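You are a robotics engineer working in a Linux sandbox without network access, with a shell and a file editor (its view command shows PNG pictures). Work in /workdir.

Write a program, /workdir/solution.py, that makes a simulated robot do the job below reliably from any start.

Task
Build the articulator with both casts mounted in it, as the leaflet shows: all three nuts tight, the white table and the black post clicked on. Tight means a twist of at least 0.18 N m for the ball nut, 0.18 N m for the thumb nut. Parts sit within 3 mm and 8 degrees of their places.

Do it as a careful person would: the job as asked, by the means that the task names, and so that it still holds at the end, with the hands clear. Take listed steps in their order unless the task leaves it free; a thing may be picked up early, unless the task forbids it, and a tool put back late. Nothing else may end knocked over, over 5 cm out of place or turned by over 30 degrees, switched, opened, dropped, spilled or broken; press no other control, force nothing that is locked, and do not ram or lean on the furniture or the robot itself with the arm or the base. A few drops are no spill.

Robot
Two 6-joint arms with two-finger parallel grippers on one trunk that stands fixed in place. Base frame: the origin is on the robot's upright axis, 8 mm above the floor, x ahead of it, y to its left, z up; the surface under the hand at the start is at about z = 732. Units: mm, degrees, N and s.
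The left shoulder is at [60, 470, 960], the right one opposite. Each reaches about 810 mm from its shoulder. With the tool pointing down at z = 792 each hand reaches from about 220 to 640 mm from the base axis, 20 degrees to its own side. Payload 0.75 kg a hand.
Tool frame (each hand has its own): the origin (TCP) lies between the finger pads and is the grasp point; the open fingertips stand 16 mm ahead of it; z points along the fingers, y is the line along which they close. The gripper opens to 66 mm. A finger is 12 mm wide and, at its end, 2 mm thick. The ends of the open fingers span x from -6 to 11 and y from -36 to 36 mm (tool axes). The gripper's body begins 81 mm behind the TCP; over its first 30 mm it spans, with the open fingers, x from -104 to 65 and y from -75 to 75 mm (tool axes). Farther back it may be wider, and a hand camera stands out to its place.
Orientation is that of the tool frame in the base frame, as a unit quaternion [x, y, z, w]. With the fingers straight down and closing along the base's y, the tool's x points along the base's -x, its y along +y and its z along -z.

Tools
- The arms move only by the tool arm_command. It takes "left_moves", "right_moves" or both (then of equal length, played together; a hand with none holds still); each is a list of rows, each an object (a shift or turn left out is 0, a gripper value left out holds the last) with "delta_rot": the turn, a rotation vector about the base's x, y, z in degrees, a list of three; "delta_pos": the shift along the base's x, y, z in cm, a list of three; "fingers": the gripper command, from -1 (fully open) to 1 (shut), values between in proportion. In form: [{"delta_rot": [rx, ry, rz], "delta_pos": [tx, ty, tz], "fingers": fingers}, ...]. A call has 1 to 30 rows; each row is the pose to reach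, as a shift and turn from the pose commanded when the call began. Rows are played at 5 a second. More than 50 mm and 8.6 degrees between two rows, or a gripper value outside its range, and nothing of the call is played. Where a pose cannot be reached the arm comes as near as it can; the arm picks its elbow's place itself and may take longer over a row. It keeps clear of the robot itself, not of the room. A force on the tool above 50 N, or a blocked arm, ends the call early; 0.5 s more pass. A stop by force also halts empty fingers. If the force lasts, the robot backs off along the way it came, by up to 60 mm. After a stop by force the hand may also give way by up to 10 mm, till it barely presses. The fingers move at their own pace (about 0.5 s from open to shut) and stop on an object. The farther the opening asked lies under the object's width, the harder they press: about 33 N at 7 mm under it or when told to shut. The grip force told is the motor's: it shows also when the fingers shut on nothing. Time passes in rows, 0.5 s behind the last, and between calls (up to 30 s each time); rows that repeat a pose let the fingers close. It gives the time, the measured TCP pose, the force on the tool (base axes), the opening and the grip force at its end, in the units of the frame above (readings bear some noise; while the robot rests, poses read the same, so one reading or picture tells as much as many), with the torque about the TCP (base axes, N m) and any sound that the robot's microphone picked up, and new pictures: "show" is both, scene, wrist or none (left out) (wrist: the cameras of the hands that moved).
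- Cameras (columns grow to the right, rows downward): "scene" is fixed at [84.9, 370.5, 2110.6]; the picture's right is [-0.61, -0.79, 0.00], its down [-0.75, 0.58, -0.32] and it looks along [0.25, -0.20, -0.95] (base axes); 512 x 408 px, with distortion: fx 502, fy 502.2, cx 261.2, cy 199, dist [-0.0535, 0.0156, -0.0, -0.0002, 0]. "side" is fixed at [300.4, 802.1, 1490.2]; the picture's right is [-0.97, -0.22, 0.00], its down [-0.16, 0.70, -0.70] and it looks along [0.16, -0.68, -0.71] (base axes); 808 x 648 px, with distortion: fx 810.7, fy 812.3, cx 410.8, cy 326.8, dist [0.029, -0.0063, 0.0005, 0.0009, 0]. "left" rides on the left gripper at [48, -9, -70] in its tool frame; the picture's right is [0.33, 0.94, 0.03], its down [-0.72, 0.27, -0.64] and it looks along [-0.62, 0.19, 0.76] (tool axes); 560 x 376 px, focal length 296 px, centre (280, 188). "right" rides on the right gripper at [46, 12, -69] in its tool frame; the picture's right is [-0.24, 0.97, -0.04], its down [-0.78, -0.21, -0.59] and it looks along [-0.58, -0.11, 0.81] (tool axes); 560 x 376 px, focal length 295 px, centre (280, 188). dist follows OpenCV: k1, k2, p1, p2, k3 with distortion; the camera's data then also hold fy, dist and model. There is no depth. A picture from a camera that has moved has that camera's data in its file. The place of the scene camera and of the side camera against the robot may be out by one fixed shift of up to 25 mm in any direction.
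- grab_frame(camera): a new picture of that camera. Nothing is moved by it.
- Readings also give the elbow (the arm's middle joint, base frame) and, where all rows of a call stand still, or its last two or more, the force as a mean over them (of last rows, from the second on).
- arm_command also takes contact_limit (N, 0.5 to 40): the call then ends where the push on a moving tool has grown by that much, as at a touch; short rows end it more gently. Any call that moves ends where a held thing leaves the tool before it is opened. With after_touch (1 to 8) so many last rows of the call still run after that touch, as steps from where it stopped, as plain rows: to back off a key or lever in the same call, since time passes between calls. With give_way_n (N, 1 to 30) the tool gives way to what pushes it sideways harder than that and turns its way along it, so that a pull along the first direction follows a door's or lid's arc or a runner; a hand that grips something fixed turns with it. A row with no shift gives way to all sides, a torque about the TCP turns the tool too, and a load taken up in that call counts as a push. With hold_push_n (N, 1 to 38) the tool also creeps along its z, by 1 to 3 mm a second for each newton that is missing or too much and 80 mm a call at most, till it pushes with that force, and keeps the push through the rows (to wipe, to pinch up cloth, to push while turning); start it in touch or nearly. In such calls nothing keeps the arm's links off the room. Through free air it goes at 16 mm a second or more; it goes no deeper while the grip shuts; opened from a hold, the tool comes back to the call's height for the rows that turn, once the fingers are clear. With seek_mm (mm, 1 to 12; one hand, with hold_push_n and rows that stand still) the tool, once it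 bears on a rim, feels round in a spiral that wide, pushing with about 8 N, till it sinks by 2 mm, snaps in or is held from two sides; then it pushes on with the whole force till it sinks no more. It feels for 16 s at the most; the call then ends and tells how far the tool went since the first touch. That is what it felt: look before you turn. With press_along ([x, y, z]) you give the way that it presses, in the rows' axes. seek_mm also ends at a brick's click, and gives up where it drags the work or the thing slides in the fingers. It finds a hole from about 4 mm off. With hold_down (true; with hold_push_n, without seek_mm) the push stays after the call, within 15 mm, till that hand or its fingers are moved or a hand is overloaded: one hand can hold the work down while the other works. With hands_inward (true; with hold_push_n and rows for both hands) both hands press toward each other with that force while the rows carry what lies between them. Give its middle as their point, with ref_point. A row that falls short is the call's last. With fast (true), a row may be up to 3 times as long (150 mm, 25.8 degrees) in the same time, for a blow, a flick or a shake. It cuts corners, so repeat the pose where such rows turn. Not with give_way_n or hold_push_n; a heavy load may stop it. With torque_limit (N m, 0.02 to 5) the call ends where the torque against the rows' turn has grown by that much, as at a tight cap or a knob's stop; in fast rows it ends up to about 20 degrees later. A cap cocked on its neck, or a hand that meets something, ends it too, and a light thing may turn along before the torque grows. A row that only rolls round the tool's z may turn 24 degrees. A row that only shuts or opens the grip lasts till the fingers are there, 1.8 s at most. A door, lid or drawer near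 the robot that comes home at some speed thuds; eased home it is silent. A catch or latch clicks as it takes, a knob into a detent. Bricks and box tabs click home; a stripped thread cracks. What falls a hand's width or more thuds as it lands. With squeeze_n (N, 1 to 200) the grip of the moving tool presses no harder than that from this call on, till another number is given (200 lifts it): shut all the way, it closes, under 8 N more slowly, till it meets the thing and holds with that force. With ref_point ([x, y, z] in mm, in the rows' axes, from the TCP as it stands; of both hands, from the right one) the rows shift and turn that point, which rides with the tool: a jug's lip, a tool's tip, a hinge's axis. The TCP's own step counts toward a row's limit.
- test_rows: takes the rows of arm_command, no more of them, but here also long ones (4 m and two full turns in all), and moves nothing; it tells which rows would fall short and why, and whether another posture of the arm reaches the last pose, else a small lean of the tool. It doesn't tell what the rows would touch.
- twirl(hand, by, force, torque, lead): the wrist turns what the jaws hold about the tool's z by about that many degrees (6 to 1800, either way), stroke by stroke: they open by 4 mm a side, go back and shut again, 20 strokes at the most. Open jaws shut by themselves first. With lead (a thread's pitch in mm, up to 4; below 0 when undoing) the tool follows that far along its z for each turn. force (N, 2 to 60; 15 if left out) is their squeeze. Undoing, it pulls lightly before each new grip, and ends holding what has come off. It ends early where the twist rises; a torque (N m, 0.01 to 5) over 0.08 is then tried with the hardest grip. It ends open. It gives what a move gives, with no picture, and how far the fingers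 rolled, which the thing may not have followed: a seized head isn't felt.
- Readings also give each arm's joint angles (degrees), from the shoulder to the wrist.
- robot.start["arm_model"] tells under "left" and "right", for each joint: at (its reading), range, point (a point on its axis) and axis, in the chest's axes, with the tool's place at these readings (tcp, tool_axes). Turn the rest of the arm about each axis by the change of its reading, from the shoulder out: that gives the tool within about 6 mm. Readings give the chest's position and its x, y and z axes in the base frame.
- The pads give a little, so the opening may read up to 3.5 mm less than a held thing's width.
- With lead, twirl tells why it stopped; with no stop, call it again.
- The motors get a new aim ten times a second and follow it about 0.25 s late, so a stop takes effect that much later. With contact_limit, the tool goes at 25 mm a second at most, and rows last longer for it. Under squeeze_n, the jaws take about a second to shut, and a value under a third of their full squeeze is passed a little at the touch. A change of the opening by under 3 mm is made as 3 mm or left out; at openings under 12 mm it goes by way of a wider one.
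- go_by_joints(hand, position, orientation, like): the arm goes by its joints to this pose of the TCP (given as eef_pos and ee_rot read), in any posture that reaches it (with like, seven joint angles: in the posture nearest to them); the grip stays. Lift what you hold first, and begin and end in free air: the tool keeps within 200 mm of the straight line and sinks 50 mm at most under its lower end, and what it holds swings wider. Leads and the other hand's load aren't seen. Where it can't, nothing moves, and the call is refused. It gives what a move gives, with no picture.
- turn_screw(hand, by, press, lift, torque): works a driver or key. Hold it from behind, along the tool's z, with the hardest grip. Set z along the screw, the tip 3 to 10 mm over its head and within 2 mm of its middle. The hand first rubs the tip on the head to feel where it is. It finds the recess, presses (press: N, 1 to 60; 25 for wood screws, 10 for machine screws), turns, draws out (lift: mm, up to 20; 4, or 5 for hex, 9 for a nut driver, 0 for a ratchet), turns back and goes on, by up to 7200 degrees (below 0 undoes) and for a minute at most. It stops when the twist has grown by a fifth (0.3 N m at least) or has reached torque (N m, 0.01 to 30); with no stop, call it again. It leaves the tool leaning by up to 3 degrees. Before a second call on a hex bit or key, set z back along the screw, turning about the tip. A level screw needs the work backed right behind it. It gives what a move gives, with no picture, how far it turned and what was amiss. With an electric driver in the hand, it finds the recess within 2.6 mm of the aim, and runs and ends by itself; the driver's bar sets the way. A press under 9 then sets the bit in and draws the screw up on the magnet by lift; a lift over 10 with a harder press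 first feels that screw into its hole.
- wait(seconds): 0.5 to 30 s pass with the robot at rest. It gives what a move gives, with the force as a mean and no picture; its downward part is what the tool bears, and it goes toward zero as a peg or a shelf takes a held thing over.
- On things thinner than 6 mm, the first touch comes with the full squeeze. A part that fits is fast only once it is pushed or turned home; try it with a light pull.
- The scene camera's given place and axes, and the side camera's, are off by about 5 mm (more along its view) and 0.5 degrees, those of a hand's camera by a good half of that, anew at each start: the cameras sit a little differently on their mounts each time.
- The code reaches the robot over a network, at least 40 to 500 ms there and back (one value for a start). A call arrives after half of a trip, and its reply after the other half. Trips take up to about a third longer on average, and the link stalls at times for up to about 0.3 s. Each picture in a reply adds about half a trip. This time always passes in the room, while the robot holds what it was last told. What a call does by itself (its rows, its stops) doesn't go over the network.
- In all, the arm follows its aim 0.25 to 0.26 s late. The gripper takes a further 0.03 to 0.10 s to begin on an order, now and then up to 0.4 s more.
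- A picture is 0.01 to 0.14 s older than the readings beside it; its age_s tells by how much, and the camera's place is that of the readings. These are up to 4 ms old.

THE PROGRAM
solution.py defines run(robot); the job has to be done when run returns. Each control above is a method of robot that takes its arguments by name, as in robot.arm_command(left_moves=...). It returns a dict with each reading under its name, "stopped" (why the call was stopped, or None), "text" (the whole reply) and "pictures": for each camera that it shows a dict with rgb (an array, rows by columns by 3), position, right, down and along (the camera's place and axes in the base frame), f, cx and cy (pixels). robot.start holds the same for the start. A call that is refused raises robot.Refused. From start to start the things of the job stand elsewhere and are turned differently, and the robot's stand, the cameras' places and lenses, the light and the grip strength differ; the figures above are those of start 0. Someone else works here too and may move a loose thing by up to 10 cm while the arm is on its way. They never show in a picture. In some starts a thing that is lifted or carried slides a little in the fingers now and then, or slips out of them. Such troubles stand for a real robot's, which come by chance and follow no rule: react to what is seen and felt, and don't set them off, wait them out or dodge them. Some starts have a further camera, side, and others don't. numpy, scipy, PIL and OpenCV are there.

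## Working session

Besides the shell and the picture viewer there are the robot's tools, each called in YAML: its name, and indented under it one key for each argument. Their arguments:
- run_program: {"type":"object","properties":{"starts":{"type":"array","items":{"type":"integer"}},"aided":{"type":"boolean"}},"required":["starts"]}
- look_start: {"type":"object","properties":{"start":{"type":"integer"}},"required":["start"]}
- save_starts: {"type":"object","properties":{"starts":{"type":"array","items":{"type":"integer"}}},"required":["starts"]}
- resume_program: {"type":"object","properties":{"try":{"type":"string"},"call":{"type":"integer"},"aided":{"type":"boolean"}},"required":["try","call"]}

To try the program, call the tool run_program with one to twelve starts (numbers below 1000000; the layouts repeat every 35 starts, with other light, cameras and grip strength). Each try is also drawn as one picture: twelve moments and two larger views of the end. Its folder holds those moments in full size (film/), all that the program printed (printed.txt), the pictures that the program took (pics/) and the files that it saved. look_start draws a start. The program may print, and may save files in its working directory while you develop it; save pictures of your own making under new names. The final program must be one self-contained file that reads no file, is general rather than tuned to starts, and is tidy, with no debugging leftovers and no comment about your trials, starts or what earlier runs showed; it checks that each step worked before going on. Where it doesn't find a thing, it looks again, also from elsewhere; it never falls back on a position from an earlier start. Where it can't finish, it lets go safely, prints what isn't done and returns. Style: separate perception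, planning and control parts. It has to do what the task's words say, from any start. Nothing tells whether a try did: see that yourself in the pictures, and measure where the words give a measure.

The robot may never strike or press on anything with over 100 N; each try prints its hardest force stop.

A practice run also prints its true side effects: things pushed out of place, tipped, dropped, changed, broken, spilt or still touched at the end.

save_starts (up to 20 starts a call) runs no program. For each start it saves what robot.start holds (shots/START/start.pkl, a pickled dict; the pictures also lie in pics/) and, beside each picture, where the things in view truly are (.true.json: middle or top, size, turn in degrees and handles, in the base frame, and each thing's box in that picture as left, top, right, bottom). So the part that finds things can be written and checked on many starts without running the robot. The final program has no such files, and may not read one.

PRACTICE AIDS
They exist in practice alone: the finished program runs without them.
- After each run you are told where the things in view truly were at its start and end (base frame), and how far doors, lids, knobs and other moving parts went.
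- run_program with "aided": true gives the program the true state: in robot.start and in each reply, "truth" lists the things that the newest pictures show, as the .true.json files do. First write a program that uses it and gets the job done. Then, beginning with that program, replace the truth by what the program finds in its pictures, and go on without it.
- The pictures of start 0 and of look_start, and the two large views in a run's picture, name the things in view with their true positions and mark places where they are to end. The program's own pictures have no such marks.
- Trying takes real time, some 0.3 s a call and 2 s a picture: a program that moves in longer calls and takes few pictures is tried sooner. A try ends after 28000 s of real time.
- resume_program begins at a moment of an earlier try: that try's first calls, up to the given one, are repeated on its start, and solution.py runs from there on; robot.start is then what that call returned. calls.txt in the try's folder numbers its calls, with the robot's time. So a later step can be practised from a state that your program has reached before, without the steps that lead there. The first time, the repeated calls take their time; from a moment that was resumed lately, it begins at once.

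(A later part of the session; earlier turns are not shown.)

```bash
cd /workdir && cat src/7_plan.py
```

```text
# ======================================================================================
# Planning
# ======================================================================================

@dataclass
class Step:
    """A line of the leaflet: a part goes to its seat, which it meets `entry` mm before it is down."""

    kind: Kind
    seat: tuple  # in the frame's axes
    entry: float
    fastening: str = ""
    guide: Kind = FRAME  # the part that it has to be lined up with


STEPS = (Step(COLUMN, (-53.4, 54.4, 15.3), 85.0), Step(COLUMN, (53.4, 54.4, 15.3), 85.0),
         Step(CROSS_BAR, (0.0, 54.4, 80.3), 19.0),
         Step(BALL_NUT, (-53.4, 54.4, 90.8), 8.0, "screw"), Step(BALL_NUT, (53.4, 54.4, 90.8), 8.0, "screw"),
         Step(BLACK_PLATE, (0.0, 0.0, 14.5), 6.0), Step(TABLE, (0.0, -54.6, 14.5), 7.0, "click"),
         Step(YELLOW_CAST, (0.0, 0.0, 24.5), 6.0), Step(WAX, (0.0, 0.0, 56.8), 5.0), Step(BLUE_CAST, (0.0, 0.0, 63.8), 5.0),
         Step(RED_PLATE, (0.0, 0.0, 99.4), 7.0, guide=BLUE_CAST), Step(ARM, (0.0, 0.0, 109.2), 20.0, guide=RED_PLATE),
         Step(THUMB_NUT, (0.0, 0.0, 119.0), 9.0, "screw", ARM), Step(POST, (0.0, 54.4, 122.0), 9.0, "click", ARM),
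         Step(PIN, (0.0, -54.4, 28.3), 94.5, guide=ARM))


@dataclass
class Hold:
    """How an upright part is taken."""

    lines: list  # along which the fingers can close, the best first: the width, x, y and the tool's yaw
    tips: float  # how far up its sides the fingertips are
    top: float  # where the sides end
    tilts: tuple = (0,)
    squeeze: float = 200.0
    lift: float = 30.0  # straight up, to get it clear
    pace: float = 0.6  # the share of an empty hand's pace at which it is carried


def all_round(width):
    return [(width, 0, 0, yaw) for yaw in range(0, 180, 15)]


def arch_lines(width):
    return [(width, 0, 0.5, 0), (width + 11.5, 11.5, 0.5, -32), (width + 11.5, -11.5, 0.5, 32)]


SLANTS = (0, -5, 5, -10, 10, -14, 14, -18, 18, -24, 24, -30, 30, -36, 36)
HOLDS = {FRAME: Hold([(59.8, 0, 0, yaw) for yaw in (90, 70, 110)] + [(41.8, 0, -33, 90)], 3.0, 13.3, pace=0.27),
         COLUMN: Hold(all_round(19.4), 45.0, 65.0),
         CROSS_BAR: Hold([(21.4, x, 0, 0) for x in (0, -19, 19, -30, 30)], 1.5, 9.6, SLANTS),
         BALL_NUT: Hold(all_round(25.0), 2.0, 9.3),
         BLACK_PLATE: Hold(all_round(52.0), 2.0, 9.6),
         TABLE: Hold(all_round(29.0), 3.0, 12.5),
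         YELLOW_CAST: Hold(arch_lines(47.8), 12.0, 22.3, SLANTS[:9]),
         WAX: Hold(arch_lines(46.0), 1.0, 8.6, SLANTS[:7], squeeze=12.0),
         BLUE_CAST: Hold(arch_lines(47.4), 14.0, 25.0, SLANTS[:9]),
         RED_PLATE: Hold(all_round(52.0), 2.0, 9.2),
         ARM: Hold([(27.0, 0, y, 90) for y in (22, 5, -12)] + [(25.4, x, 54.4, 0) for x in (-27, 27)], 1.5, 9.6, SLANTS[:9]),
         THUMB_NUT: Hold(all_round(25.0), 5.0, 14.4),
         POST: Hold(all_round(13.2), 14.0, 26.6),
         PIN: Hold(all_round(14.0), 98.0, 109.0, lift=55.0)}
LEANS = (0, -8, 8, -15, 15, -22, 22, -30, 30, 38, 45, 49)
NUT_PAD = np.array([2.2, 0.0, 17.0])  # the point of the fingertips that lies on the axis of a nut

JOINT_RANGE = np.array([[-110, -45, 27, -125, 18, -168], [110, 68, 168, 125, 123, 168]])
JOINT_EASE = np.array([[-90, -30, 45, -70, 35, -150], [90, 60, 150, 70, 110, 150]])
OTHER = {"left": "right", "right": "left"}
RELAY_COST = 12.0  # of putting a part down on the way and taking it anew
CRUISES = ((40, 595), (85, 590), (125, 585), (160, 575), (195, 565), (230, 540), (270, 520))  # height, farthest reach
BACK_ROW = 590.0  # tall things may stand farther ahead than this
HEAVING_REACH = 525.0  # with its hand farther out than this, a shoulder may be too weak to raise the frame
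SOLE = np.array([spot for spot in level_grid(np.array(FRAME.shape.bounds)[:, :2], 6.0).reshape(-1, 3) + 5 * UP
                 if any(solid.distance(spot[None]) < 2 for solid in FRAME.shape.solids)])


def strain(joints):
    """A cost that grows toward the joints' stops, the stretched elbow and the straight wrist."""
    beyond = np.maximum(*[(joints - ease) / (limit - ease) for ease, limit in zip(JOINT_EASE, JOINT_RANGE)]).clip(0)
    return np.where(beyond < 1, 3 * beyond ** 2, np.inf).sum(axis=-1)


def tremor(joints, step):
    """A cost on a stretched arm, whose hand shakes, for a step that builds on the loose stack of casts."""
    return ((58 - joints[..., 2]).clip(0) / 5) ** 2 * bool(step and step.guide is not FRAME)


@cache
def gripper_balls(opening):
    """Balls that fill the fingers, the gripper's body, its two cameras and the wrist: x, y, z and radius."""
    balls = [(0, y, -103, 27) for y in range(-57, 58, 19)] + [(0, 0, z, 45) for z in (-135, -165, -200)]
    balls += [(47, y, -78, 20) for y in (-10, 10)] + [(35, 0, -102, 27), (-82, 0, -108, 32)]
    balls += [(-42, y, -108, 28) for y in (-16, 16)]
    for z in (16, 14, 11, 7, 2, -4, -11, -19, -28, -37, -46, -57, -68, -78):
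        back, front, inner, outer = (np.interp(-z, (-17, 16, 45, 80), edge) for edge in
                                     ((-1.8, -12, -21, -26), (8.2, 14, 25, 14), (0.1, 3.2, 6, 8), (1.7, 16, 31, 25)))
        radius = min((outer - inner) / 2, 6.0)
        balls += [(x, side * (opening / 2 + y), z, radius) for x in np.linspace(back + radius, front - radius, 4)
                  for y in {inner + radius, outer - radius} for side in (-1, 1)]
    return np.array(balls, float)


@dataclass
class Grasp:
    tool: np.ndarray  # in the part's axes
    width: float
    cost: float

    @property
    def opening(self):
        return min(round(self.width) + 15, FULL_OPENING)


@cache
def upright_grasps(kind, scale):
    """The ways to take an upright part, leaning about the line that the fingers close along or tilting across it."""
    hold, result = HOLDS[kind], []
    for (width, *spot, yaw), flip, lean, tilt in product(hold.lines, (0, 180), LEANS, hold.tilts):
        rotation, slant = pointing_down(yaw + flip, lean) @ rot_x(tilt), abs(np.sin(np.radians(tilt)))
        tips = hold.tips + 5 * abs(rotation[2, 0]) + np.clip(hold.top - 3 - hold.tips - slant * width / 2, 0, 20 * slant)
        depth = max(0.0, min(6.0, (hold.top - tips) / 2))
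        tip = scale * np.array([*spot, tips]) - depth * rotation[:, 2] * (1, 1, 0) / rotation[2, 2]
        grasp = Grasp(pose(rotation, tip - rotation @ FINGERTIP), scale * width,
                      (lean / 26) ** 2 + (tilt / 8) ** 2 + np.abs(np.subtract((width, *spot), hold.lines[0][:3])) @ (0.6, 0.05, 0.05))
        body = gripper_balls(grasp.opening)
        body = body[body[:, 2] < -30]
        if min((solid.distance(carry(grasp.tool, body[:, :3])) - body[:, 3]).min() for solid in kind.shape.solids) > 3:
            result.append(grasp)
    return result


@dataclass
class Leg:
    """One hand takes a part and puts it at a place, turned there to one of its twins."""

    cost: float = np.inf
    side: str = None
    grasp: Grasp = None
    place: np.ndarray = None
    twin: np.ndarray = None


class Obstacles:
    """What a hand has to keep clear of, with the parts at given places."""

    def __init__(self, bench, layout, solids=()):
        self.bench, self.solids, self.known = bench, [*bench.solids, *solids], {}
        self.bodies = [(part.shape, invert(bench.world.sized(place))) for part, place in layout.items()]

    def gaps(self, points, radii, far):
        """How far balls stay from each of the obstacles that are near them."""
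        heights = np.where(radii > 8, self.bench.read(self.bench.broad_heights, points), self.bench.read(self.bench.heights, points))
        gaps = [(points[:, 2] - radii - heights - self.bench.world.bench_height).min()]
        gaps += [(solid.distance(points) - radii).min() for solid in self.solids]
        for shape, back in self.bodies:
            local = carry(back, points)
            near = np.all((local > shape.bounds[0] - far - radii[:, None]) & (local < shape.bounds[1] + far + radii[:, None]), axis=1)
            if near.any():
                gaps.append(min((solid.distance(local[near]) - radii[near]).min() for solid in shape.solids))
        return np.array(gaps)

    def crowding(self, tool, opening):
        """A cost that grows as a hand nears something at a pose or on its way back out of it."""
        key = np.rint(tool * (100, 100, 100, 1)).astype(int).tobytes(), opening
            balls = gripper_balls(opening)
            points, large = carry(tool, balls[:, :3]), balls[:, 3] > 8
            way_out = [points[large] - back * tool[:3, 2] for back in (28, 55)]
            gaps = self.gaps(np.vstack([points + 3 * UP, *way_out]), np.append(balls[:, 3], [balls[large, 3]] * 2), 12)
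            self.known[key] = np.inf if gaps.min() < -9 else np.sum((5 - gaps).clip(0) ** 2 / 3 + (12 - gaps).clip(0) / 16)


class Planner:
    """Chooses grasps, relays, the place to build at and the ways through the air."""

    def __init__(self, world, bench):
        self.world, self.bench = world, bench
        self.setbacks = []  # the tool poses at which the present step has gone wrong

    def layout(self, without=None):
        return {part: part.place() for part in self.world.parts if part is not without}

    # ---- Grasps ----

    def grasps(self, kind, place):
        """The ways to take a part that lies at a place."""
        if not upright(place):
            return self.odd_grasps(kind, place)
        return upright_grasps(kind, round(self.world.scale, 2))

    def odd_grasps(self, kind, place):
        """The ways to take a part that lies on its side or on its head: across its main body."""
        body = kind.shape.body
        corners = self.world.scale * body.corners
        above = self.world.scale * (body.centre - kind.shape.corners) @ place[2, :3]
        along = heading(place[:3, 2] if abs(place[2, 2]) < (0.8 if kind.period else 0.95) else place[:3, 0])
        turns, result = range(0, 360, 15 if abs(place[2, 2]) > 0.95 and not kind.period else 90), []
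        for turn, tilt, lean in product(turns, SLANTS[:11], LEANS):
            rotation = place[:3, :3].T @ pointing_down(along + turn, lean) @ rot_x(tilt)
            width, askew = np.ptp(corners @ rotation[:, 1]), wrap(angle_between(rotation[:, 1], UP), 90)
            if width < FULL_OPENING - 6 and abs(askew) < max(12, abs(tilt) + 1):
                depth = np.clip((above.max() - 1.5 - 5 * abs(np.sin(np.radians(lean)))) / np.cos(np.radians(lean)), 2.5, 5.0)
                tool = pose(rotation, self.world.scale * body.centre - rotation @ (FINGERTIP - depth * UP))
                result.append(Grasp(tool, width, (lean / 45) ** 2 + (tilt / 10) ** 2 + (askew / 8) ** 2))
        return result

    def wariness(self, tools):
        """A cost on tool poses like those at which the step has gone wrong, so that it is tried in another way."""
        return sum(5 * np.exp(-np.sum((tools - other)[..., :3, :3] ** 2, axis=(-2, -1)) / 0.3
                              - np.sum((tools - other)[..., :2, 3] ** 2, axis=-1) / 30 ** 2) for other in self.setbacks)

    def leg(self, part, start, place, obstacles, sides=SHOULDER, step=None):
        """The best way to take a part from one place to another in one go."""
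        grasps = self.grasps(part.kind, start)
        if step and (step.fastening == "screw" or step.kind is POST):
            grasps = [grasp for grasp in grasps if grasp.tool[2, 2] < -0.999]
        tools, turns = np.array([grasp.tool for grasp in grasps]).reshape(-1, 4, 4), twins(part.kind)
        own = np.array([grasp.cost for grasp in grasps]) * (5 if part.kind is PIN else 2 if step else 1)
        picks, puts, best = start @ tools, (place @ turns)[:, None] @ tools, Leg()
        own = own + self.wariness(picks) + self.wariness(puts)
        for side in sides:
            hand = self.world.hands[side]
            costs = own + strain(hand.joints_for(picks)) + np.where(puts[..., 2, 2] < -0.64, 0, np.inf)
            if part.kind is FRAME:
                hands = (self.drag(side, start) @ picks @ shift(z=-110))[:, :2, 3]
                costs += ((np.linalg.norm(hands - SHOULDER[side][:2], axis=1) - HEAVING_REACH).clip(0) / 9) ** 2
            some = np.nonzero(costs < np.inf)
            down, up = (hand.joints_for(shift(z=rise) @ puts[some]) for rise in (0, step.entry + 10 if step else 10))
            costs[some] += np.maximum(strain(down), strain(up)) + tremor(down, step)
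            for turn, index in zip(*np.unravel_index(np.argsort(costs, axis=None), costs.shape)):
                cost, grasp = costs[turn, index], grasps[index]
                if cost >= best.cost - 1.5:
                    break
                cost += obstacles.crowding(picks[index], grasp.opening)
                if cost < best.cost:
                    cost += obstacles.crowding(puts[turn, index], round(grasp.width) + 6)
                if cost < best.cost:
                    best = Leg(cost, side, grasp, place, turns[turn])
        return best

    def drag(self, side, start):
        """The slide over bare bench that brings the frame from a place to where a hand can lift it."""
        room, inward = self.bench.room(self.layout(self.world.part(FRAME))), (SHOULDER[side] - start[:3, 3]) * (1, 1, 0)
        slides = np.array([[length * rot_z(yaw) @ unit(inward) for length in range(0, 130, 5)] for yaw in range(-60, 61, 10)])
        margins = self.bench.read(room, slides[:, :, None] + carry(self.world.sized(start), SOLE)).min(axis=2)
        free = np.minimum.accumulate(margins, axis=1) >= np.clip(margins[0, 0], 4, 10)
        return shift(*min([np.zeros(3), *slides[free]],
                          key=lambda slide: max(np.linalg.norm(inward - slide), HEAVING_REACH - 10) + 0.2 * np.linalg.norm(slide)))

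    def relay_spots(self, part, layout):
        """Bare spots of the bench that lie well for both hands or for one."""
        spots, room = self.bench.spots, self.bench.room(layout) - np.hypot(*part.shape.corners[:, :2].T).max()
        reaches = [np.abs(np.linalg.norm(spots[..., :2] - shoulder[:2], axis=-1) - 470) for shoulder in SHOULDER.values()]
        costs, result = np.where(room > 10, 1.5 * (65 - room).clip(0), np.inf), []
        for reach in [np.maximum(*reaches)] * 4 + [reach + 0.2 * np.maximum(*reaches) for reach in reaches] * 2:
            cell = np.unravel_index(np.argmin(costs + reach), costs.shape)
            if costs[cell] < np.inf:
                result.append(spots[cell] + self.world.bench_height * UP)
                costs[np.linalg.norm(spots - spots[cell], axis=-1) < 55] = np.inf
        return result

    def way(self, part, start, seat, obstacles, sides, step, spots, relays=2):
        """The first leg of the best way to a seat with so many relays at most, and that way's whole cost."""
        first = self.leg(part, start, seat, obstacles, sides, step) if upright(start) or part.kind is PIN else Leg()
        least = first.cost
        for (released, settled, drawback), spot in product(self.stops(part, start, relays), spots):
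            if least < RELAY_COST * (1 if upright(settled) else 2) + drawback + 4:
                break
            leg = self.leg(part, start, resting(part.shape, released, spot, self.world.scale), obstacles)
            cost = leg.cost + RELAY_COST + drawback
            if cost < least:
                place = resting(part.shape, settled, spot, self.world.scale)
                cost += self.way(part, place, seat, obstacles, sides, step, [spot], 0 if upright(settled) else 1)[1]
            if cost < least:
                first, least = leg, cost
        return first, least

    @staticmethod
    def stops(part, start, relays):
        """How a part can be put down on its way: its posture as it is let go and as it then settles, and a cost."""
        yaws, stops = range(0, part.kind.period or 1, 30), []
        if relays and start[2, 2] > -0.8 and part.kind is not PIN:
            stops += [(rot_z(yaw), rot_z(yaw), 0) for yaw in yaws]
        if relays > 1 and not upright(start):
            brink = np.degrees(np.arctan2(*np.ptp(part.shape.body.corners, axis=0)[1:])) - 20  # from where it falls upright
            stops += [(rot_z(yaw) @ rot_x(-brink), rot_z(yaw), 6) for yaw in range(0, 360, 45) if brink > 30]
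            stops += [(rot_z(yaw) @ rot_x(-90), rot_z(yaw) @ rot_x(-90), 0) for yaw in range(0, 360, 45)]
        return stops

    def next_leg(self, part, seat, sides=SHOULDER, step=None):
        layout = self.layout(part)
        return self.way(part, part.place(), seat, Obstacles(self.bench, layout), sides, step, self.relay_spots(part, layout))

    def fits(self, side, place):
        """Whether a hand can put what it holds at a place."""
        part, hand = self.world.load(side), self.world.hands[side]
        tool = place @ invert(part.local)
        reached = np.abs(hand.joints_near(tool) - hand.joints_for(tool)).max() < 0.1
        return reached and Obstacles(self.bench, self.layout(part)).crowding(tool, round(hand.opening) + 3) < 35

    def way_out(self, part):
        """How far a part in a hand has to go straight up to be clear of whatever it may be stuck on or in."""
        over_frame = invert(self.world.part(FRAME).place()) @ part.place()
        return max([20.0] + [step.seat[2] + step.entry + 12 - over_frame[2, 3] for step in STEPS
                             if step.kind is part.kind and np.linalg.norm(over_frame[:2, 3] - step.seat[:2]) < 12])

    def put_away(self, side):
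        """A place on the bare bench where a hand can stand what it holds, or else lay it."""
        part, hand = self.world.load(side), self.world.hands[side]
        layout, rotation = self.layout(part), part.place()[:3, :3]
        lying = Rotation.align_vectors([rotation[:, 2] * (1, 1, 0) + 1e-6], [rotation[:, 2]])[0].as_matrix() @ rotation
        obstacles, best = Obstacles(self.bench, layout), (np.inf, None)
        postures = ((np.inf if part.kind is PIN else 0, np.eye(3)), (100, lying), (200, rotation))
        for (drawback, posture), spot, yaw in product(postures, self.relay_spots(part, layout), range(0, 360, 30)):
            place = resting(part.shape, rot_z(yaw) @ posture, spot, self.world.scale)
            tool = place @ invert(part.local)
            cost = strain(hand.joints_for(tool)) + drawback
            if cost < best[0] and tool[2, 2] < -0.55:
                best = min(best, (cost + obstacles.crowding(tool, round(hand.opening) + 9), place), key=lambda way: way[0])
        return best[1]

    # ---- Pressing ----

    def poke(self, sides, point, obstacles, lean_cost):
        """The cost, hand and tool pose with which shut fingertips press best on a point."""
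        yaws, leans = np.array(list(product(range(0, 360, 15), (0, -8, 8, -16, 16, -24, 24, -32, 32)))).T
        tools = np.array([pose(rotation, point + 5 * abs(rotation[2, 0]) * UP - rotation @ FINGERTIP)
                          for rotation in map(pointing_down, yaws, leans)])
        best = np.inf, None, None
        for side in sides:
            costs = lean_cost * (leans / 16) ** 2 + strain(self.world.hands[side].joints_for(tools))
            for index in np.argsort(costs):
                if costs[index] >= best[0] - 1.0:
                    break
                cost = costs[index] + obstacles.crowding(tools[index], 0)
                best = min(best, (cost, side, tools[index]), key=lambda way: way[0])
        return best

    def sweep(self, side, seat):
        """The room that a hand and its forearm take up while they turn a nut."""
        x, y, z = seat[:3, 3]
        joints = chain(side, inverse(side, pose(pointing_down(0), (x, y, z + 25))))[1]
        forearm = Solid(*[ring(60, joint[2] + rise, *joint[:2], 8) for joint in joints[2:4] for rise in (-55, 55)])
        return [forearm, drum(95, z + 65, z + 170, x, y, 12), drum(122, z + 100, z + 190, x, y, 12)]

    def brace(self, side, frame, seat, layout):
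        """How the other hand holds the frame down while this one turns a nut."""
        point = carry(self.world.sized(frame), np.array([0.0, -36.0, 13.3]))
        return self.poke([OTHER[side]], point, Obstacles(self.bench, layout, self.sweep(side, seat)), 0.3)

    def screwing_sides(self, step, frame, layout):
        """The hands that can turn a step's nut, each with its cost."""
        seat, costs = self.seat(step, frame), {}
        for side, hand in self.world.hands.items():
            outward = pointing_down(heading(seat[:3, 3] - SHOULDER[side]))
            joints = hand.joints_for(pose(outward, seat[:3, 3] + 45 * UP))
            cost = 4 * strain(joints)
            if cost < np.inf and step.kind is BALL_NUT:
                cost += self.brace(side, frame, seat, layout)[0]
            if cost < 20:
                costs[side] = cost + tremor(joints, step)
        return {side: cost for side, cost in costs.items() if cost < min(costs.values()) + 5}

    # ---- The place to build at ----

    def seat(self, step, frame):
        return frame @ shift(*self.world.scale * np.array(step.seat))

    def building_cost(self, frame, steps, limit, rough):
        """What the steps would cost with the frame at a place, counted only up to a limit.

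        A rough count takes every relay to be easy."""
        base = self.world.part(FRAME)
        layout = {part: frame @ part.local if part.parent is base else part.place() for part in self.world.parts}
        layout[base], total = frame, 0.0
        loose = [part for part in layout if part.parent is self.world.bench]
        for step in steps:
            seat = self.seat(step, frame)
            sides = self.screwing_sides(step, frame, layout) if step.fastening == "screw" else dict.fromkeys(SHOULDER, 0)
            part = next(part for part in loose if part.kind is step.kind)
            start, obstacles = layout.pop(part), Obstacles(self.bench, layout)
            cost = self.leg(part, start, seat, obstacles, sides, step).cost if upright(start) else np.inf
            if cost > RELAY_COST + 4 and rough:
                cost = min(cost, RELAY_COST + 4 + self.leg(part, shift(z=60) @ seat, seat, obstacles, sides, step).cost)
            elif cost > RELAY_COST + 4:
                cost = min(200, self.way(part, start, seat, obstacles, sides, step, self.relay_spots(part, layout))[1])
            total += cost + min(sides.values(), default=np.inf)
            if total >= limit:
                return np.inf
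            loose.remove(part)
            layout[part] = seat
        return total

    def site(self, steps):
        """Where the frame should stand for the steps that are left, or None if it stands well."""
        frame = self.world.part(FRAME)
        layout = self.layout(frame)
        room, spots = self.bench.room(layout), self.bench.spots[::4, ::4].reshape(-1, 3) + self.world.bench_height * UP
        spots = spots[(spots[:, 0] < 560) & (np.abs(spots[:, 1]) < 330) & (self.bench.read(room, spots) > 35)]
        nuts = np.array([step.seat for step in STEPS if step.fastening == "screw"])
        options = []
        for yaw in range(0, 360, 15):
            margin = self.bench.read(room, spots[:, None] + self.world.scale * SOLE @ rot_z(yaw).T).min(axis=1)
            reaches = np.array([np.linalg.norm((spots[:, None] + nuts @ rot_z(yaw).T - shoulder)[..., :2], axis=-1)
                                for shoulder in SHOULDER.values()])
            costs = 3 * (reaches.min(axis=0).max(axis=1) - 525).clip(0) + reaches[..., -1].max(axis=0).clip(545)
            costs += np.where(margin > 8, 1.5 * (35 - margin).clip(0), np.inf)
            for _ in range(3):
                options.append((costs.min(), pose(rot_z(yaw), spots[costs.argmin()])))
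                costs[np.linalg.norm(spots - spots[costs.argmin()], axis=1) < 50] = np.inf
        obstacles = Obstacles(self.bench, layout)
        ranked = [(self.building_cost(frame.place(), steps, np.inf, True), 0.0, None)]
        for guess, place in sorted(options, key=lambda option: option[0]):
            limit = min(option[0] for option in ranked) + 25
            if guess == np.inf or len(ranked) > 24 and limit < np.inf:
                break
            moving = RELAY_COST + min(self.leg(frame, frame.place(), place, obstacles).cost,
                                      2 * RELAY_COST + self.leg(frame, place, place, obstacles).cost)
            ranked.append((moving + (self.building_cost(place, steps, limit - moving, True) if moving < limit else 0), moving, place))
        best, least = None, np.inf
        for rough, moving, place in sorted(ranked, key=lambda option: option[0])[:8]:
            if rough < least - 12:
                cost = moving + self.building_cost(frame.place() if place is None else place, steps, least - moving, False)
                if cost < least:
                    best, least = place, cost
        return best

    # ---- Ways through the air ----

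    def flight(self, side, start, goal, solids=()):
        """The postures that take a hand up, across above all that is in the way, and down."""
        hand, load, balls = self.world.hands[side], self.world.load(side), gripper_balls(FULL_OPENING)
        if load:
            corners = carry(self.world.sized(load.local), load.shape.points[::max(1, len(load.shape.points) // 80)])
            balls = np.vstack([balls, np.column_stack([corners, np.full(len(corners), 4.0)])])
        obstacles = Obstacles(self.bench, self.layout(load), solids)

        def lifted(tool, share, cruise, reach):
            rise = max(0.0, self.world.bench_height + cruise - (carry(tool, balls[:, :3])[:, 2] - balls[:, 3]).min())
            reach += np.clip(np.linalg.norm(hand.span(tool)) - reach, 0, 602 - reach) * (1 - share ** 2)
            return hand.joints_near(shift(z=share * rise) @ tool, reach)

        best = -np.inf, None
        for cruise, reach in CRUISES[0 if load else 1:]:
            up, down = ([lifted(tool, share, cruise, reach) for share in (0.3, 0.65, 1.0)] for tool in (start, goal))
            count = int(np.abs((down[-1] - up[-1]) / (4.5, 6, 8, 8, 8, 8)).max()) + 2
            across = [lifted(hand.tool_at(joints), 1.0, cruise, reach) for joints in np.linspace(up[-1], down[-1], count)]
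            gap = min(obstacles.gaps(carry(hand.tool_at(joints), balls[:, :3]), balls[:, 3], 25).min() for joints in across)
            if gap > best[0]:
                best = gap, [*up, *across[1:-1], *down[::-1], hand.joints_near(goal)]
            if gap > 22:
                break
        path = best[1]
        return [joints for joints, after in zip(path, path[1:]) if np.abs(after - joints).max() > 0.3] + path[-1:]

    def viewpoints(self, target, distances):
        """Three hands and tool poses whose cameras see the bench around a point from different sides."""
        obstacles, options, chosen = Obstacles(self.bench, self.layout()), [], []
        free = [side for side in SHOULDER if not self.world.load(side)]
        for side, yaw, lean, distance in product(free, range(0, 360, 30), (-30, -15, 0, 15), distances):
            hand, rotation = self.world.hands[side], pointing_down(yaw, lean)
            eye = hand.camera.local[:3, 3]
            sight = rotation @ unit(FINGERTIP + (20, 0, 0) - eye)
            tool = pose(rotation, target - distance * sight - rotation @ eye)
            cost = strain(hand.joints_for(tool)) + ((lean + 12) / 25) ** 2 + distance / 60
            if cost < np.inf and tool[0, 3] < BACK_ROW and obstacles.crowding(shift(z=-25) @ tool, FULL_OPENING) < 1:
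                options.append((cost, side, tool))
        while options and len(chosen) < 3:
            _, side, tool = min(options, key=lambda option: option[0])
            chosen.append((side, tool))
            options = [(cost + 2 * (other != side) + 6 * max(0, view[:3, 0] @ tool[:3, 0]), other, view)
                       for cost, other, view in options]
        return sorted(chosen, key=lambda choice: choice[0])
```

```bash
cd /workdir && cat dev/show.py; cat dev/vw.py; ./lg 0_start135 135 276 "settle" | cut -c1-150; ./lg 0_start136 | grep -B8 "does not sit right"
```

```text
from common import *
import sys
# show.py run_start n n n [run_start n n]
fs=[]
for a in sys.argv[1:]:
    if not a.isdigit(): d=sorted(glob.glob(f'/workdir/runs/*{a}'))[-1]
    else: fs.append(sorted(glob.glob(f'{d}/o{int(a):04d}*'))[-1])
k=float(os.environ.get('K',.5)); save(grid([np.array(Image.open(f)) for f in fs],min(len(fs),3 if k<=.5 else 2),k,[os.path.basename(f) for f in fs]),'a.png')
from tf import *
from mfit import overlay
ims=[];lab=[]
for a in sys.argv[1:]:
    if 'start' in a: r=sorted(glob.glob(f'/workdir/runs/*{a}'))[-1]; continue
    n,i=(a+':*').split(':')[:2]
    W,raw,idx,T=pickle.load(open(sorted(glob.glob(f'{r}/w{int(n):04d}_{i}.pkl'))[-1],'rb')); sh=Shot(raw[0],View(raw[1]),*raw[2:]); p=W.kit[idx]; e=W.watch(sh,p); h=W.recall(sh)
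    c=Contour(sh.view,p.shape,W.belief.relation(h.camera,p)[0],W.scale,W.screens(h,p)); N=int(common.os.environ.get('N',360))
    if not len(c.pixels): continue
    g,cl=c.measure(1.2); ag=cl/(1+(g/.8)**2)**2; lo,hi=c.pixels.min(0),c.pixels.max(0); k=N/((hi-lo).max()+16); o=N/2-k*(lo+hi)/2
    im=cv2.warpAffine((255*(raw[1]['rgb']/255.)**.7).astype(np.uint8),np.array([[k,0,o[0]],[0,k,o[1]]]),(N,N),flags=cv2.INTER_CUBIC)
    for u,q in zip((c.pixels*k+o).round().astype(int),ag): im[u[1]:u[1]+2,u[0]:u[0]+2]=(0,255,0) if q>.45 else (255,0,255)
    ims.append(im); lab.append(f'{n} {e:.2f}')
save(grid(ims,min(4,len(ims)),1,lab),'a.png')
 135 look frame 0.40 bel (411.3 78.5 795.4) y15 t0 | d (-6.3 3.5 0.6) y15 t0
 135 look cross bar 0.31 bel (396.3 130.5 829.5) y13 t10.7 | d (-4.3 3.5 0.5) y15 t0 inframe (0.9 54.1 80.3) loc (-0.6 55.2 79.8)
 137 look frame 0.34 bel (411.2 78.6 795.3) y15 t0 | d (-6.2 3.4 0.7) y15 t0
 137 look cross bar 0.20 bel (396.8 130.5 831.5) y16 t9.1 | d (-4.8 3.5 -1.5) y15 t0 inframe (0.9 54.1 80.4) loc (-0.1 53.8 82)
 137 TROUBLE the cross bar does not sit right
 137 recover
 137 DUMP == cross bar t 397.9 real 818
 137 search
 142 suspects (428.5 131.1 68) (353.5 89.1 6) (278.5 221.1 6)
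 146 found 0.2 bel (394.3 138.7 822.1) y-165 t73 | d (-2.3 -4.7 7.9) y15 t0
 148 look frame -0.10 bel (411.4 78.6 795.3) y15 t0 | d (-6.4 3.4 0.7) y15 t0
 148 search
 152 found 1.048513573524843 bel (412 78.3 795.1) y14 t0 | d (-7 3.7 0.9) y15 t0
 152 look column 05 bel (448.5 142.8 793.9) y104 t0.1 | d (-7.5 4.2 0.1) y-157 t0 inframe (53.8 53.9 14.6) loc (53.6 54 15.3)
 153 look frame 0.12 bel (411.6 78.4 795.2) y15 t0 | d (-6.6 3.6 0.8) y15 t0
 153 look column 04 bel (447.9 143.1 793.9) y105 t0.1 | d (-6.9 3.9 0.1) y-157 t0 inframe (53.8 53.9 14.6) loc (53.6 54 15.2)
 153 DUMP == column t 488.9 real 891
 153 search
 158 suspects (373.9 108.1 50) (495.4 210.1 32.8) (537.4 252.1 32.8) (439.9 129.1 68) (277.9 222.1 6)
 163 found 0.33 bel (387.3 134.5 804.7) y-82 t91.2 | d (-44.3 -13.5 -10.7) y162 t0
 163 pick left column lean 45 tilt 0 q [-32. 56. 58. -32. 101. 134.]
 165 look column 0.00 bel (387.3 134.5 804.7) y-82 t91.2 | d (-44.3 -13.5 -10.7) y162 t0
 166 look column 06 bel (387.3 134.5 804.7) y-82 t91.2 | d (-45.3 -13.5 -10.7) y162 t0
 166 search
 171 suspects (369.9 115.6 68) (450.9 250.6 32.8) (446.4 219.1 32.8) (435.9 166.6 6) (264.9 142.6 6)
 176 found 0.27 bel (379.4 129.6 822.3) y-38 t67.2 | d (-37.4 -8.6 -28.3) y162 t0
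 176 TROUBLE the column has been moved
 176 recover
 181 DUMP == column t 616.1 real 987
 182 look frame 0.07 bel (411.9 78.5 795.2) y15 t0 | d (-6.9 3.5 0.8) y15 t0
 182 look column 05 bel (349.3 117.1 793.9) y-15 t0.2 | d (-7.3 3.9 0.1) y162 t0 inframe (-53 54.5 14.6) loc (-53 53.8 15.2)
 184 look frame 0.10 bel (412.1 78.8 795.2) y15 t0 | d (-7.1 3.2 0.8) y15 t0
 184 look column 00 bel (349.5 117.3 793.9) y-15 t0.2 | d (-7.5 3.7 0.1) y162 t0 inframe (-53 54.5 14.6) loc (-53 53.8 15.2)
 184 DUMP == column t 633 real 999
 184 search
 190 suspects (428.4 166.5 6) (444.9 219 32.8) (449.4 250.5 32.8) (263.4 142.5 6) (266.4 82.5 6)
 194 found 0 bel (349.5 117.3 793.9) y-15 t0.2 | d (-7.5 3.7 0.1) y162 t0
 199 found 0 bel (349.5 117.3 793.9) y-15 t0.2 | d (-7.5 3.7 0.1) y162 t0
 204 found 0 bel (349.5 117.3 793.9) y-15 t0.2 | d (-7.5 3.7 0.1) y162 t0
 209 found 0 bel (349.5 117.3 793.9) y-15 t0.2 | d (-7.5 3.7 0.1) y162 t0
 214 found 0.18 bel (230.5 109.9 775.8) y167 t81.9 | d (111.5 11.1 18.2) y162 t0
 214 pick left column lean 39 tilt -11 q [-45. 28. 122. -68. 45. 113.]
 215 look column -0.14 bel (230.5 109.9 775.8) y167 t81.9 | d (111.5 11.1 18.2) y162 t0
 215 search
 219 suspects (392 122.3 88) (314 87.8 32.8) (321.5 191.3 41.2) (200 -63.7 6) (338 134.3 135)
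 224 found 0.79 bel (421.1 135.6 836.7) y-121 t86.1 | d (19.9 11.4 -42.7) y-157 t0
 224 TROUBLE the column has been moved
 224 recover
 224 DUMP == column t 861.2 real 1167
 224 pick left column lean -22 tilt 0 q [-56. 29. 97. 27. 54. 83.]
 226 look column 0.14 bel (379.2 129.1 823.7) y-41 t67.4 | d (-37.2 -8.1 -29.7) y162 t0
 227 look column 0.14 bel (380.2 127.3 824) y-40 t68 | d (-38.2 -6.3 -30) y162 t0
 232 shut 18.3 F(6 -10.3 0.7) T0.12 w19.5 tip(382.5 128.7 818.3)
 233 burden 0 
 233 look column 0.17 bel (380.8 128.4 863.4) y-64 t86 | d (-39.8 -8.4 -69.4) y166 t0
 233 put_down
 235 look column 0.34 bel (277.6 -3.7 797.3) y100 t94.5 | d (63.4 123.7 -3.3) y166 t0
 236 look column 0.40 bel (283.1 0.3 793.9) y107 t90.9 | d (57.9 119.7 0.1) y166 t0
 237 look column 0.41 bel (283.7 -0.1 793.6) y107 t90.5 | d (57.3 120.1 0.4) y166 t0
 238 look column 0.37 bel (283.3 -0.5 767.8) y108 t90.5 | d (57.7 120.5 26.2) y166 t0
 245 lower True (2.8 -5.8 11) lean -23 tilt -3 F(-3.7 10.5 23.3) T-0.17 w19.5 tip(289.8 -4.1 749.2)
 245 let_go
 248 look column 0.20 bel (283.7 -5 756.8) y107 t90 | d (57.3 125 37.2) y166 t0
 248 search
 252 suspects (311 1.8 6) (299 139.8 32.8) (233 -10.2 32.8) (245 -16.2 6) (206 -55.2 6)
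 256 found 0.96 bel (289.3 -3 757.4) y105 t90.5 | d (51.7 123 36.6) y166 t0
 256 pick left column lean 45 tilt 0 q [-49. 65. 50. -40. 90. 121.]
 257 look column 0.21 bel (295 -1.5 757.5) y102 t91.8 | d (46 121.5 36.5) y166 t0
 258 look column 0.13 bel (293.4 -2.2 756.7) y104 t90.9 | d (47.6 122.2 37.3) y166 t0
 260 shut 18.3 F(7.8 -6.7 4.4) T-0.2 w19.5 tip(289.9 -3 752.8)
 261 burden 0.9 
 261 look column 04 bel (293.8 -2 784.2) y105 t90.6 | d (47.2 122 9.8) y166 t0
 261 put_down
 263 ASTRAY left [-0.1 1.5 0.7 1.2 -0.9 0.1] [-53. 48. 72. -53. 69. -72.]
 264 !! stopped in row 2 (left hand): the force on the tool changed by as much as was asked; the commanded pose now lies on the row's line, as far alo
 265 look column -0.15 bel (258.5 -55.7 828.1) y15 t1.1 | d (82.5 175.7 -34.1) y166 t0
 266 ASTRAY left [ 0.1 2.7 2.7 1.1 -2.3 1.4] [-53. 49. 70. -54. 68. -71.]
 267 !! stopped in row 2 (left hand): the force on the tool changed by as much as was asked; the commanded pose now lies on the row's line, as far alo
 268 ASTRAY left [ 0.2 3. 1.1 2.3 -0.7 0.2] [-53. 49. 72. -55. 67. -70.]
 269 !! stopped in row 2 (left hand): the force on the tool changed by as much as was asked; the commanded pose now lies on the row's line, as far alo
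 269 TROUBLE something is in the way of the left hand
 269 recover
 270 put_down
 272 look column -0.19 bel (329.2 85.6 820.4) y-150 t0.1 | d (11.8 34.4 -26.4) y166 t0
 273 ASTRAY left [ 0. 3.4 0. -1.5 -1.5 -0.9] [-70. 53. 63. 36. 96. 42.]
 274 !! stopped in row 1 (left hand): the force on the tool changed by as much as was asked; the commanded pose now lies on the row's line, as far alo
 275 ASTRAY left [ 0.4 3.2 0.7 -1.8 -1.6 -0.4] [-70. 53. 63. 36. 96. 42.]
 276 !! stopped in row 2 (left hand): the force on the tool changed by as much as was asked; the commanded pose now lies on the row's line, as far alo
 276 TROUBLE something is in the way of the left hand
 276 recover
 94 lower True (0.1 -0.4 -0.1) lean -0 tilt -2 F(3.3 -3.8 11.6) T0.07 w19.8 tip(306.6 81.4 823.2)
 94 let_go
 97 look frame 0.29 bel (320.3 29 789.4) y15 t0 | d (-6.3 0 -0.4) y14 t0
 97 look cross bar 0.27 bel (303.9 80.7 826.7) y14 t1.9 | d (-2.9 1.3 -2.7) y14 t0 inframe (0.2 54.7 81.4) loc (-2.7 54.5 82.9)
 98 look frame 0.31 bel (320.5 29.3 789.3) y14 t0 | d (-6.5 -0.3 -0.3) y14 t0
 98 look cross bar 0.25 bel (306.8 82.2 823.4) y13 t9.5 | d (-5.8 -0.2 0.6) y14 t0 inframe (0.2 54.7 81.4) loc (0.3 55.5 79.5)
 100 look frame 0.37 bel (320.4 29.3 789.3) y14 t0 | d (-6.4 -0.3 -0.3) y14 t0
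 100 look cross bar 0.36 bel (306 81.6 827.6) y15 t7 | d (-5 0.4 -3.6) y14 t0 inframe (0.2 54.7 81.4) loc (-0.6 54 83.8)
 100 TROUBLE the cross bar does not sit right
```

```bash
cd /workdir && export OPENBLAS_NUM_THREADS=1 && rm -f view/a.png && N=420 python dev/vw.py 040_start135 105:9 106:9 108:9 111:9 040_start136 97:9 98:9 100:9; ls view/a.png
```

```text
view/a.png
```

View /workdir/view/a.png

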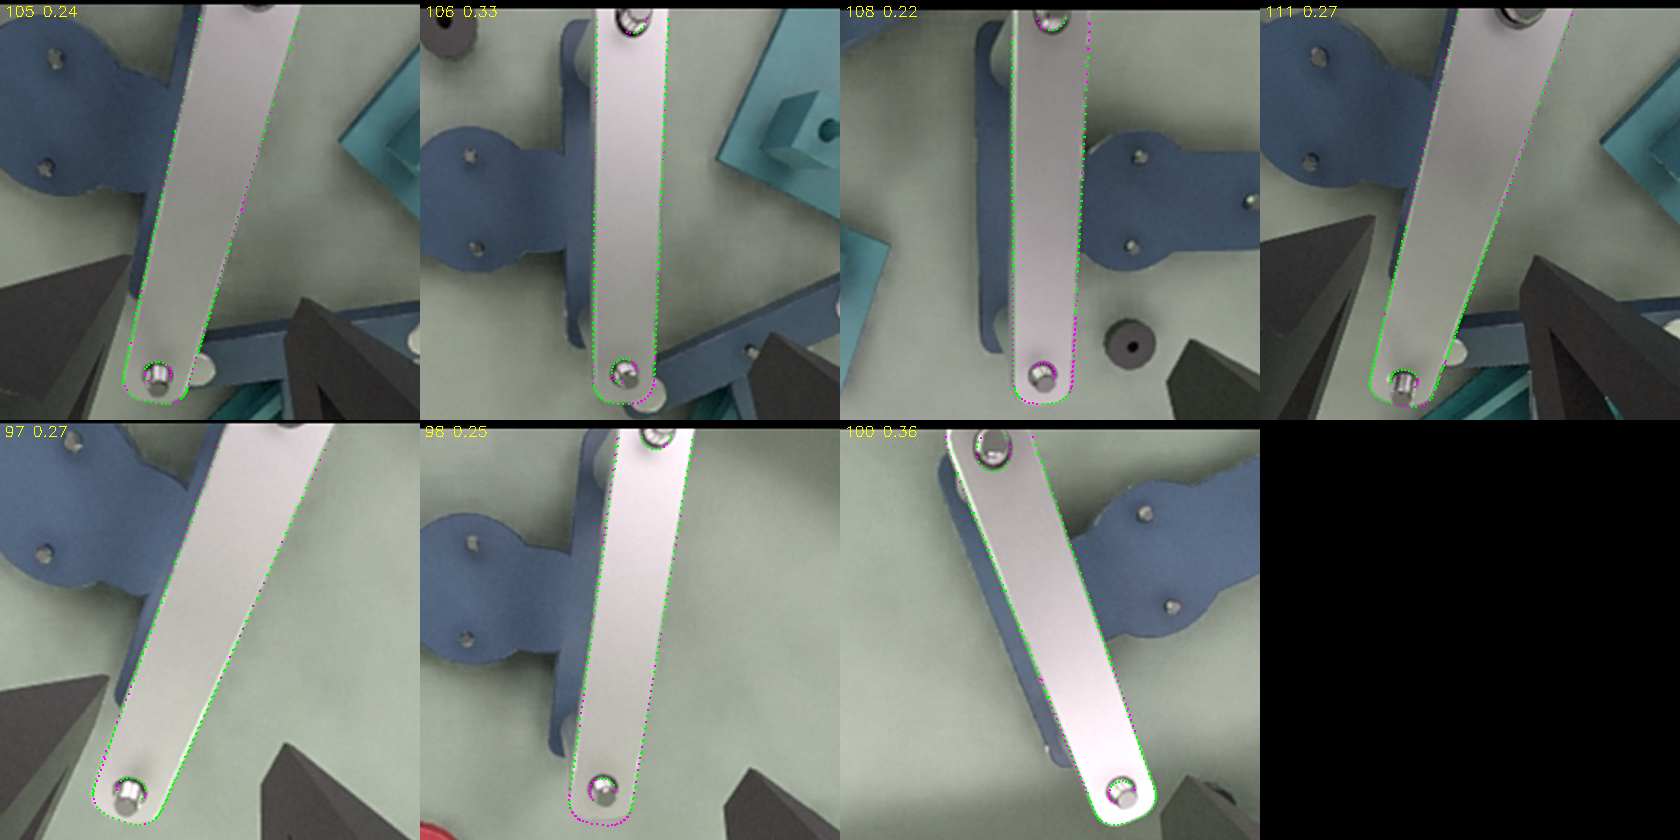

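```bash
cd /workdir && ./lg 0_start138 | grep -n "DUMP\|TROUBLE\|tug" | cut -c1-150 | head -30; ./lg 0_start138 28 66 "settle" | cut -c1-150
```

```text
4: 28 DUMP == column t 122.9 real 520
40: 70 DUMP == column t 240.8 real 720
61: 87 DUMP == cross bar t 284.7 real 764
82: 105 DUMP == ball nut t 320.8 real 802
122: 148 tug True F(1 1.3 -17.9) T0.02 w22.9 tip(362 -131.2 843.3)
160: 221 DUMP == ball nut t 619.9 real 1312
185: 247 tug False F(7.5 -9.2 -12.4) T0 w22.9 tip(337.1 -31.3 849.1)
186: 251 TROUBLE the ball nut has not caught its thread
193: 258 TROUBLE something is in the way of the left hand
197: 260 TROUBLE the left arm was stopped: stopped in row 7 (left hand): the force on the tool passed its limit at 54 N (the readings are from after t
201: 262 TROUBLE the left arm was stopped: stopped in row 5 (left hand): the force on the tool passed its limit at 50 N (the readings are from after t
205: 264 TROUBLE the left arm was stopped: stopped in row 6 (left hand): the force on the tool passed its limit at 56 N (the readings are from after t
209: 266 TROUBLE the left arm was stopped: stopped in row 6 (left hand): the force on the tool passed its limit at 60 N (the readings are from after t
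213: 268 TROUBLE the left arm was stopped: stopped in row 6 (left hand): the force on the tool passed its limit at 58 N (the readings are from after t
217: 270 TROUBLE the left arm was stopped: stopped in row 6 (left hand): the force on the tool passed its limit at 59 N (the readings are from after t
 28 found 1 bel (330 280.4 756) y81 t90.6 | d (-2 0.6 -1) y170 t91
 28 DUMP == column t 122.9 real 520
 28 pick right frame lean 0 tilt 0 q [45. 48. 72. -1. 61. -2.]
 30 look frame 0.12 bel (429.3 -101.1 797) y138 t0 | d (-4.3 0.1 0) y138 t0
 31 look frame 0.11 bel (429.3 -101.1 797.1) y138 t0 | d (-4.3 0.1 -0.1) y138 t0
 35 shut 58 F(1.8 3.4 -0.6) T0.02 w55.9 tip(428.6 -102.2 751.8)
 37 burden 4 F(-1.7 -0.9 -9) T0.02 w55.9 tip(424.6 -107.7 774.7)
 37 look frame 0.10 bel (425.5 -105.5 820.5) y138 t1.4 | d (-4.5 -0.5 -0.5) y138 t1
 37 put_down
 38 look frame 0.13 bel (403.3 -69.7 836.2) y105 t0.4 | d (-4.3 -0.3 -1.2) y105 t1
 39 look frame 0.14 bel (401.9 -71.1 807.5) y105 t1.6 | d (-4.9 2.1 0.5) y105 t1
 44 lower True (-0.7 -0.4 0.5) lean -0 tilt -1 F(-6.1 -9.8 2.9) T0 w55.9 tip(399.5 -70.1 752.4)
 44 let_go
 47 look frame 0.14 bel (402.1 -68 797.2) y105 t0 | d (-4.1 1 -0.2) y105 t0
 47 pick left column lean 30 tilt 0 q [-16. 44. 76. -29. 41. 64.]
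 49 look column 0.70 bel (610.8 250 780.9) y-0 t0 | d (-1.8 -1 -0.9) y-122 t0
 50 look column 0.65 bel (610.7 250.1 780.9) y-1 t0 | d (-1.7 -1.1 -0.9) y-122 t0
 55 shut 18.8 F(5.5 -2.2 -0.2) T0.05 w16.5 tip(612.9 247.6 794.2)
 56 burden 1.4 
 56 look column 0.44 bel (610.4 252.2 807) y1 t0.6 | d (-1.4 -1.2 0) y-125 t0
 56 insert
 56 hover
 57 look column 0.50 bel (360.3 -132.4 921.5) y1 t0.4 | d (-3.3 1.4 1.5) y-126 t1
 57 look frame 0.00 bel (402.1 -68 797) y105 t0 | d (-4.1 1 0) y105 t0
 58 look column 0.49 bel (362 -131.3 890.8) y0 t0 | d (-4 0.3 1.2) y-127 t1
 58 look frame 0.00 bel (402.1 -68 797) y105 t0 | d (-4.1 1 0) y105 t0
 66 look column 0.48 bel (362.4 -132 874) y0 t0.3 | d (-3.4 0 2) y-128 t1
```

```bash
cd /workdir && grep -h "tug" runs/040*/log.txt | sed 's/  */ /g'; ./lg 0_start138 195 250 "settle" | cut -c1-160
```

```text
 146 tug True F(-0.4 -1.1 -18.8) T-0.02 w24.6 tip(342.3 97.5 846.8)
 255 tug True F(-7.8 6.9 -15.4) T-0.02 w24.4 tip(443.9 75.2 850.6)
 150 tug True F(0.8 2.2 -13.5) T-0.02 w22.7 tip(456.1 -155.4 827.9)
 248 tug True F(3.0 1.4 -17.1) T0.03 w22.7 tip(355.1 -126.9 828.9)
 286 tug True F(-2.8 -0.2 -15.5) T0.01 w22.7 tip(352.6 93.0 836.4)
 148 tug True F(1.0 1.3 -17.9) T0.02 w22.9 tip(362.0 -131.2 843.3)
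 247 tug False F(7.5 -9.2 -12.4) T0.0 w22.9 tip(337.1 -31.3 849.1)
 123 tug True F(3.1 -3.4 -21.5) T-0.05 w23.2 tip(328.1 103.7 848.7)
 245 tug True F(-6.3 4.4 -17.1) T0.01 w23.4 tip(431.2 102.9 848.2)
 195 look frame 0.45 bel (400.7 -68 797.3) y105 t0 | d (-3.7 0 -0.3) y105 t0
 195 look ball nut 0.28 bel (361.6 -132.5 852.7) y105 t0.1 | d (-4.6 0.5 -1.7) y-4 t0 inframe (-52.9 54.9 91.9) loc (-53.4 54.2 92.8)
 201 shut 24.3 F(2.9 1.2 -0.4) T0.01 w23.1 tip(362.6 -132.1 841.4)
 203 spin True 163 F(-0.2 0.7 -1.6) T0.03 w22.9 tip(361.7 -131.8 841)
 207 look frame 0.47 bel (400.7 -68 797.3) y105 t0 | d (-3.7 0 -0.3) y105 t0
 207 look ball nut 0.28 bel (361.7 -132.6 851.6) y105 t0.1 | d (-4.7 0.6 -1.6) y28 t0 inframe (-52.9 54.8 90.9) loc (-53.5 54.2 91.7)
 209 shut 24.3 F(2.4 2.7 7.9) T0.01 w23.1 tip(362.5 -132.2 840.5)
 211 !! stopped in row 10 (right hand): the torque grew by the amount asked; the commanded pose is now the measured one 
 211 spin False 143 F(-0.4 0.3 -1.9) T-0.2 w22.9 tip(361.2 -131.7 840)
 211 tighten
 212 press left 20 F(12.7 -10.8 29.2) T-0.11 w0 tip(434.3 -60.8 765.6)
 213 spin True 145 F(-2.2 -2.2 -8.8) T0.35 w22.9 tip(361.4 -131.6 839.9)
 213 let_go
 221 look frame 0.45 bel (400.6 -68.1 797.3) y105 t0 | d (-3.6 0.1 -0.3) y105 t0
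 221 look ball nut 0.31 bel (361.1 -132.3 850.6) y105 t0.1 | d (-4.1 0.3 -1.6) y75 t0 inframe (-52.8 54.8 89.9) loc (-53 54.6 90.7)
 221 DUMP == ball nut t 619.9 real 1312
 221 pick left ball nut lean 0 tilt 0 q [-28. 24. 120. 3. 34. 1.]
 223 look ball nut 0.49 bel (377.4 312.9 762.3) y-1 t0 | d (-0.4 0.1 -1.3) y47 t0
 224 look ball nut 0.44 bel (377.4 313 762.2) y-1 t0 | d (-0.4 0 -1.2) y47 t0
 229 shut 24.2 F(-0.3 0.6 4) T0.01 w22.9 tip(377.2 313.2 751)
 230 burden 0.1 
 230 look ball nut 0.21 bel (378.8 313.1 791.2) y-2 t0.4 | d (-0.8 -0.1 -1.2) y47 t0
 230 screw
 230 hover
 232 look ball nut 0.20 bel (334.1 -33.5 888.8) y132 t0.3 | d (-3.1 0.5 -0.8) y180 t1
 232 look frame 0.12 bel (400.7 -68.3 797.3) y105 t0 | d (-3.7 0.3 -0.3) y105 t0
 232 touch
 233 look frame 0.16 bel (400.5 -68.4 797.4) y105 t0 | d (-3.5 0.4 -0.4) y105 t0
 234 look frame 0.11 bel (400.4 -68.5 797.3) y105 t0 | d (-3.4 0.5 -0.3) y105 t0
 238 press right 20 F(0 0.8 30.2) T-0.12 w0 tip(432.3 -60.8 766.7)
 239 look ball nut 0.23 bel (333.5 -33.6 888.9) y131 t0.1 | d (-3.5 0.6 -0.9) y180 t1
 239 look frame 0.13 bel (400.4 -68.6 797.4) y105 t0 | d (-3.4 0.6 -0.4) y105 t0
 240 look ball nut 0.22 bel (332.9 -33.4 865.7) y132 t0.3 | d (-2.9 0.4 -0.7) y180 t1
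 240 look frame 0.00 bel (400.4 -68.6 797.4) y105 t0 | d (-3.4 0.6 -0.4) y105 t0
 243 lower True (0.1 -0.1 0.1) lean 1 tilt 0 F(1.8 -7.1 8.5) T0.04 w22.9 tip(333.9 -32.9 846.4)
 246 spin True 162 F(1.5 -2 7.1) T0.03 w22.9 tip(334.1 -33.3 844.8)
 247 tug False F(7.5 -9.2 -12.4) T0 w22.9 tip(337.1 -31.3 849.1)
```

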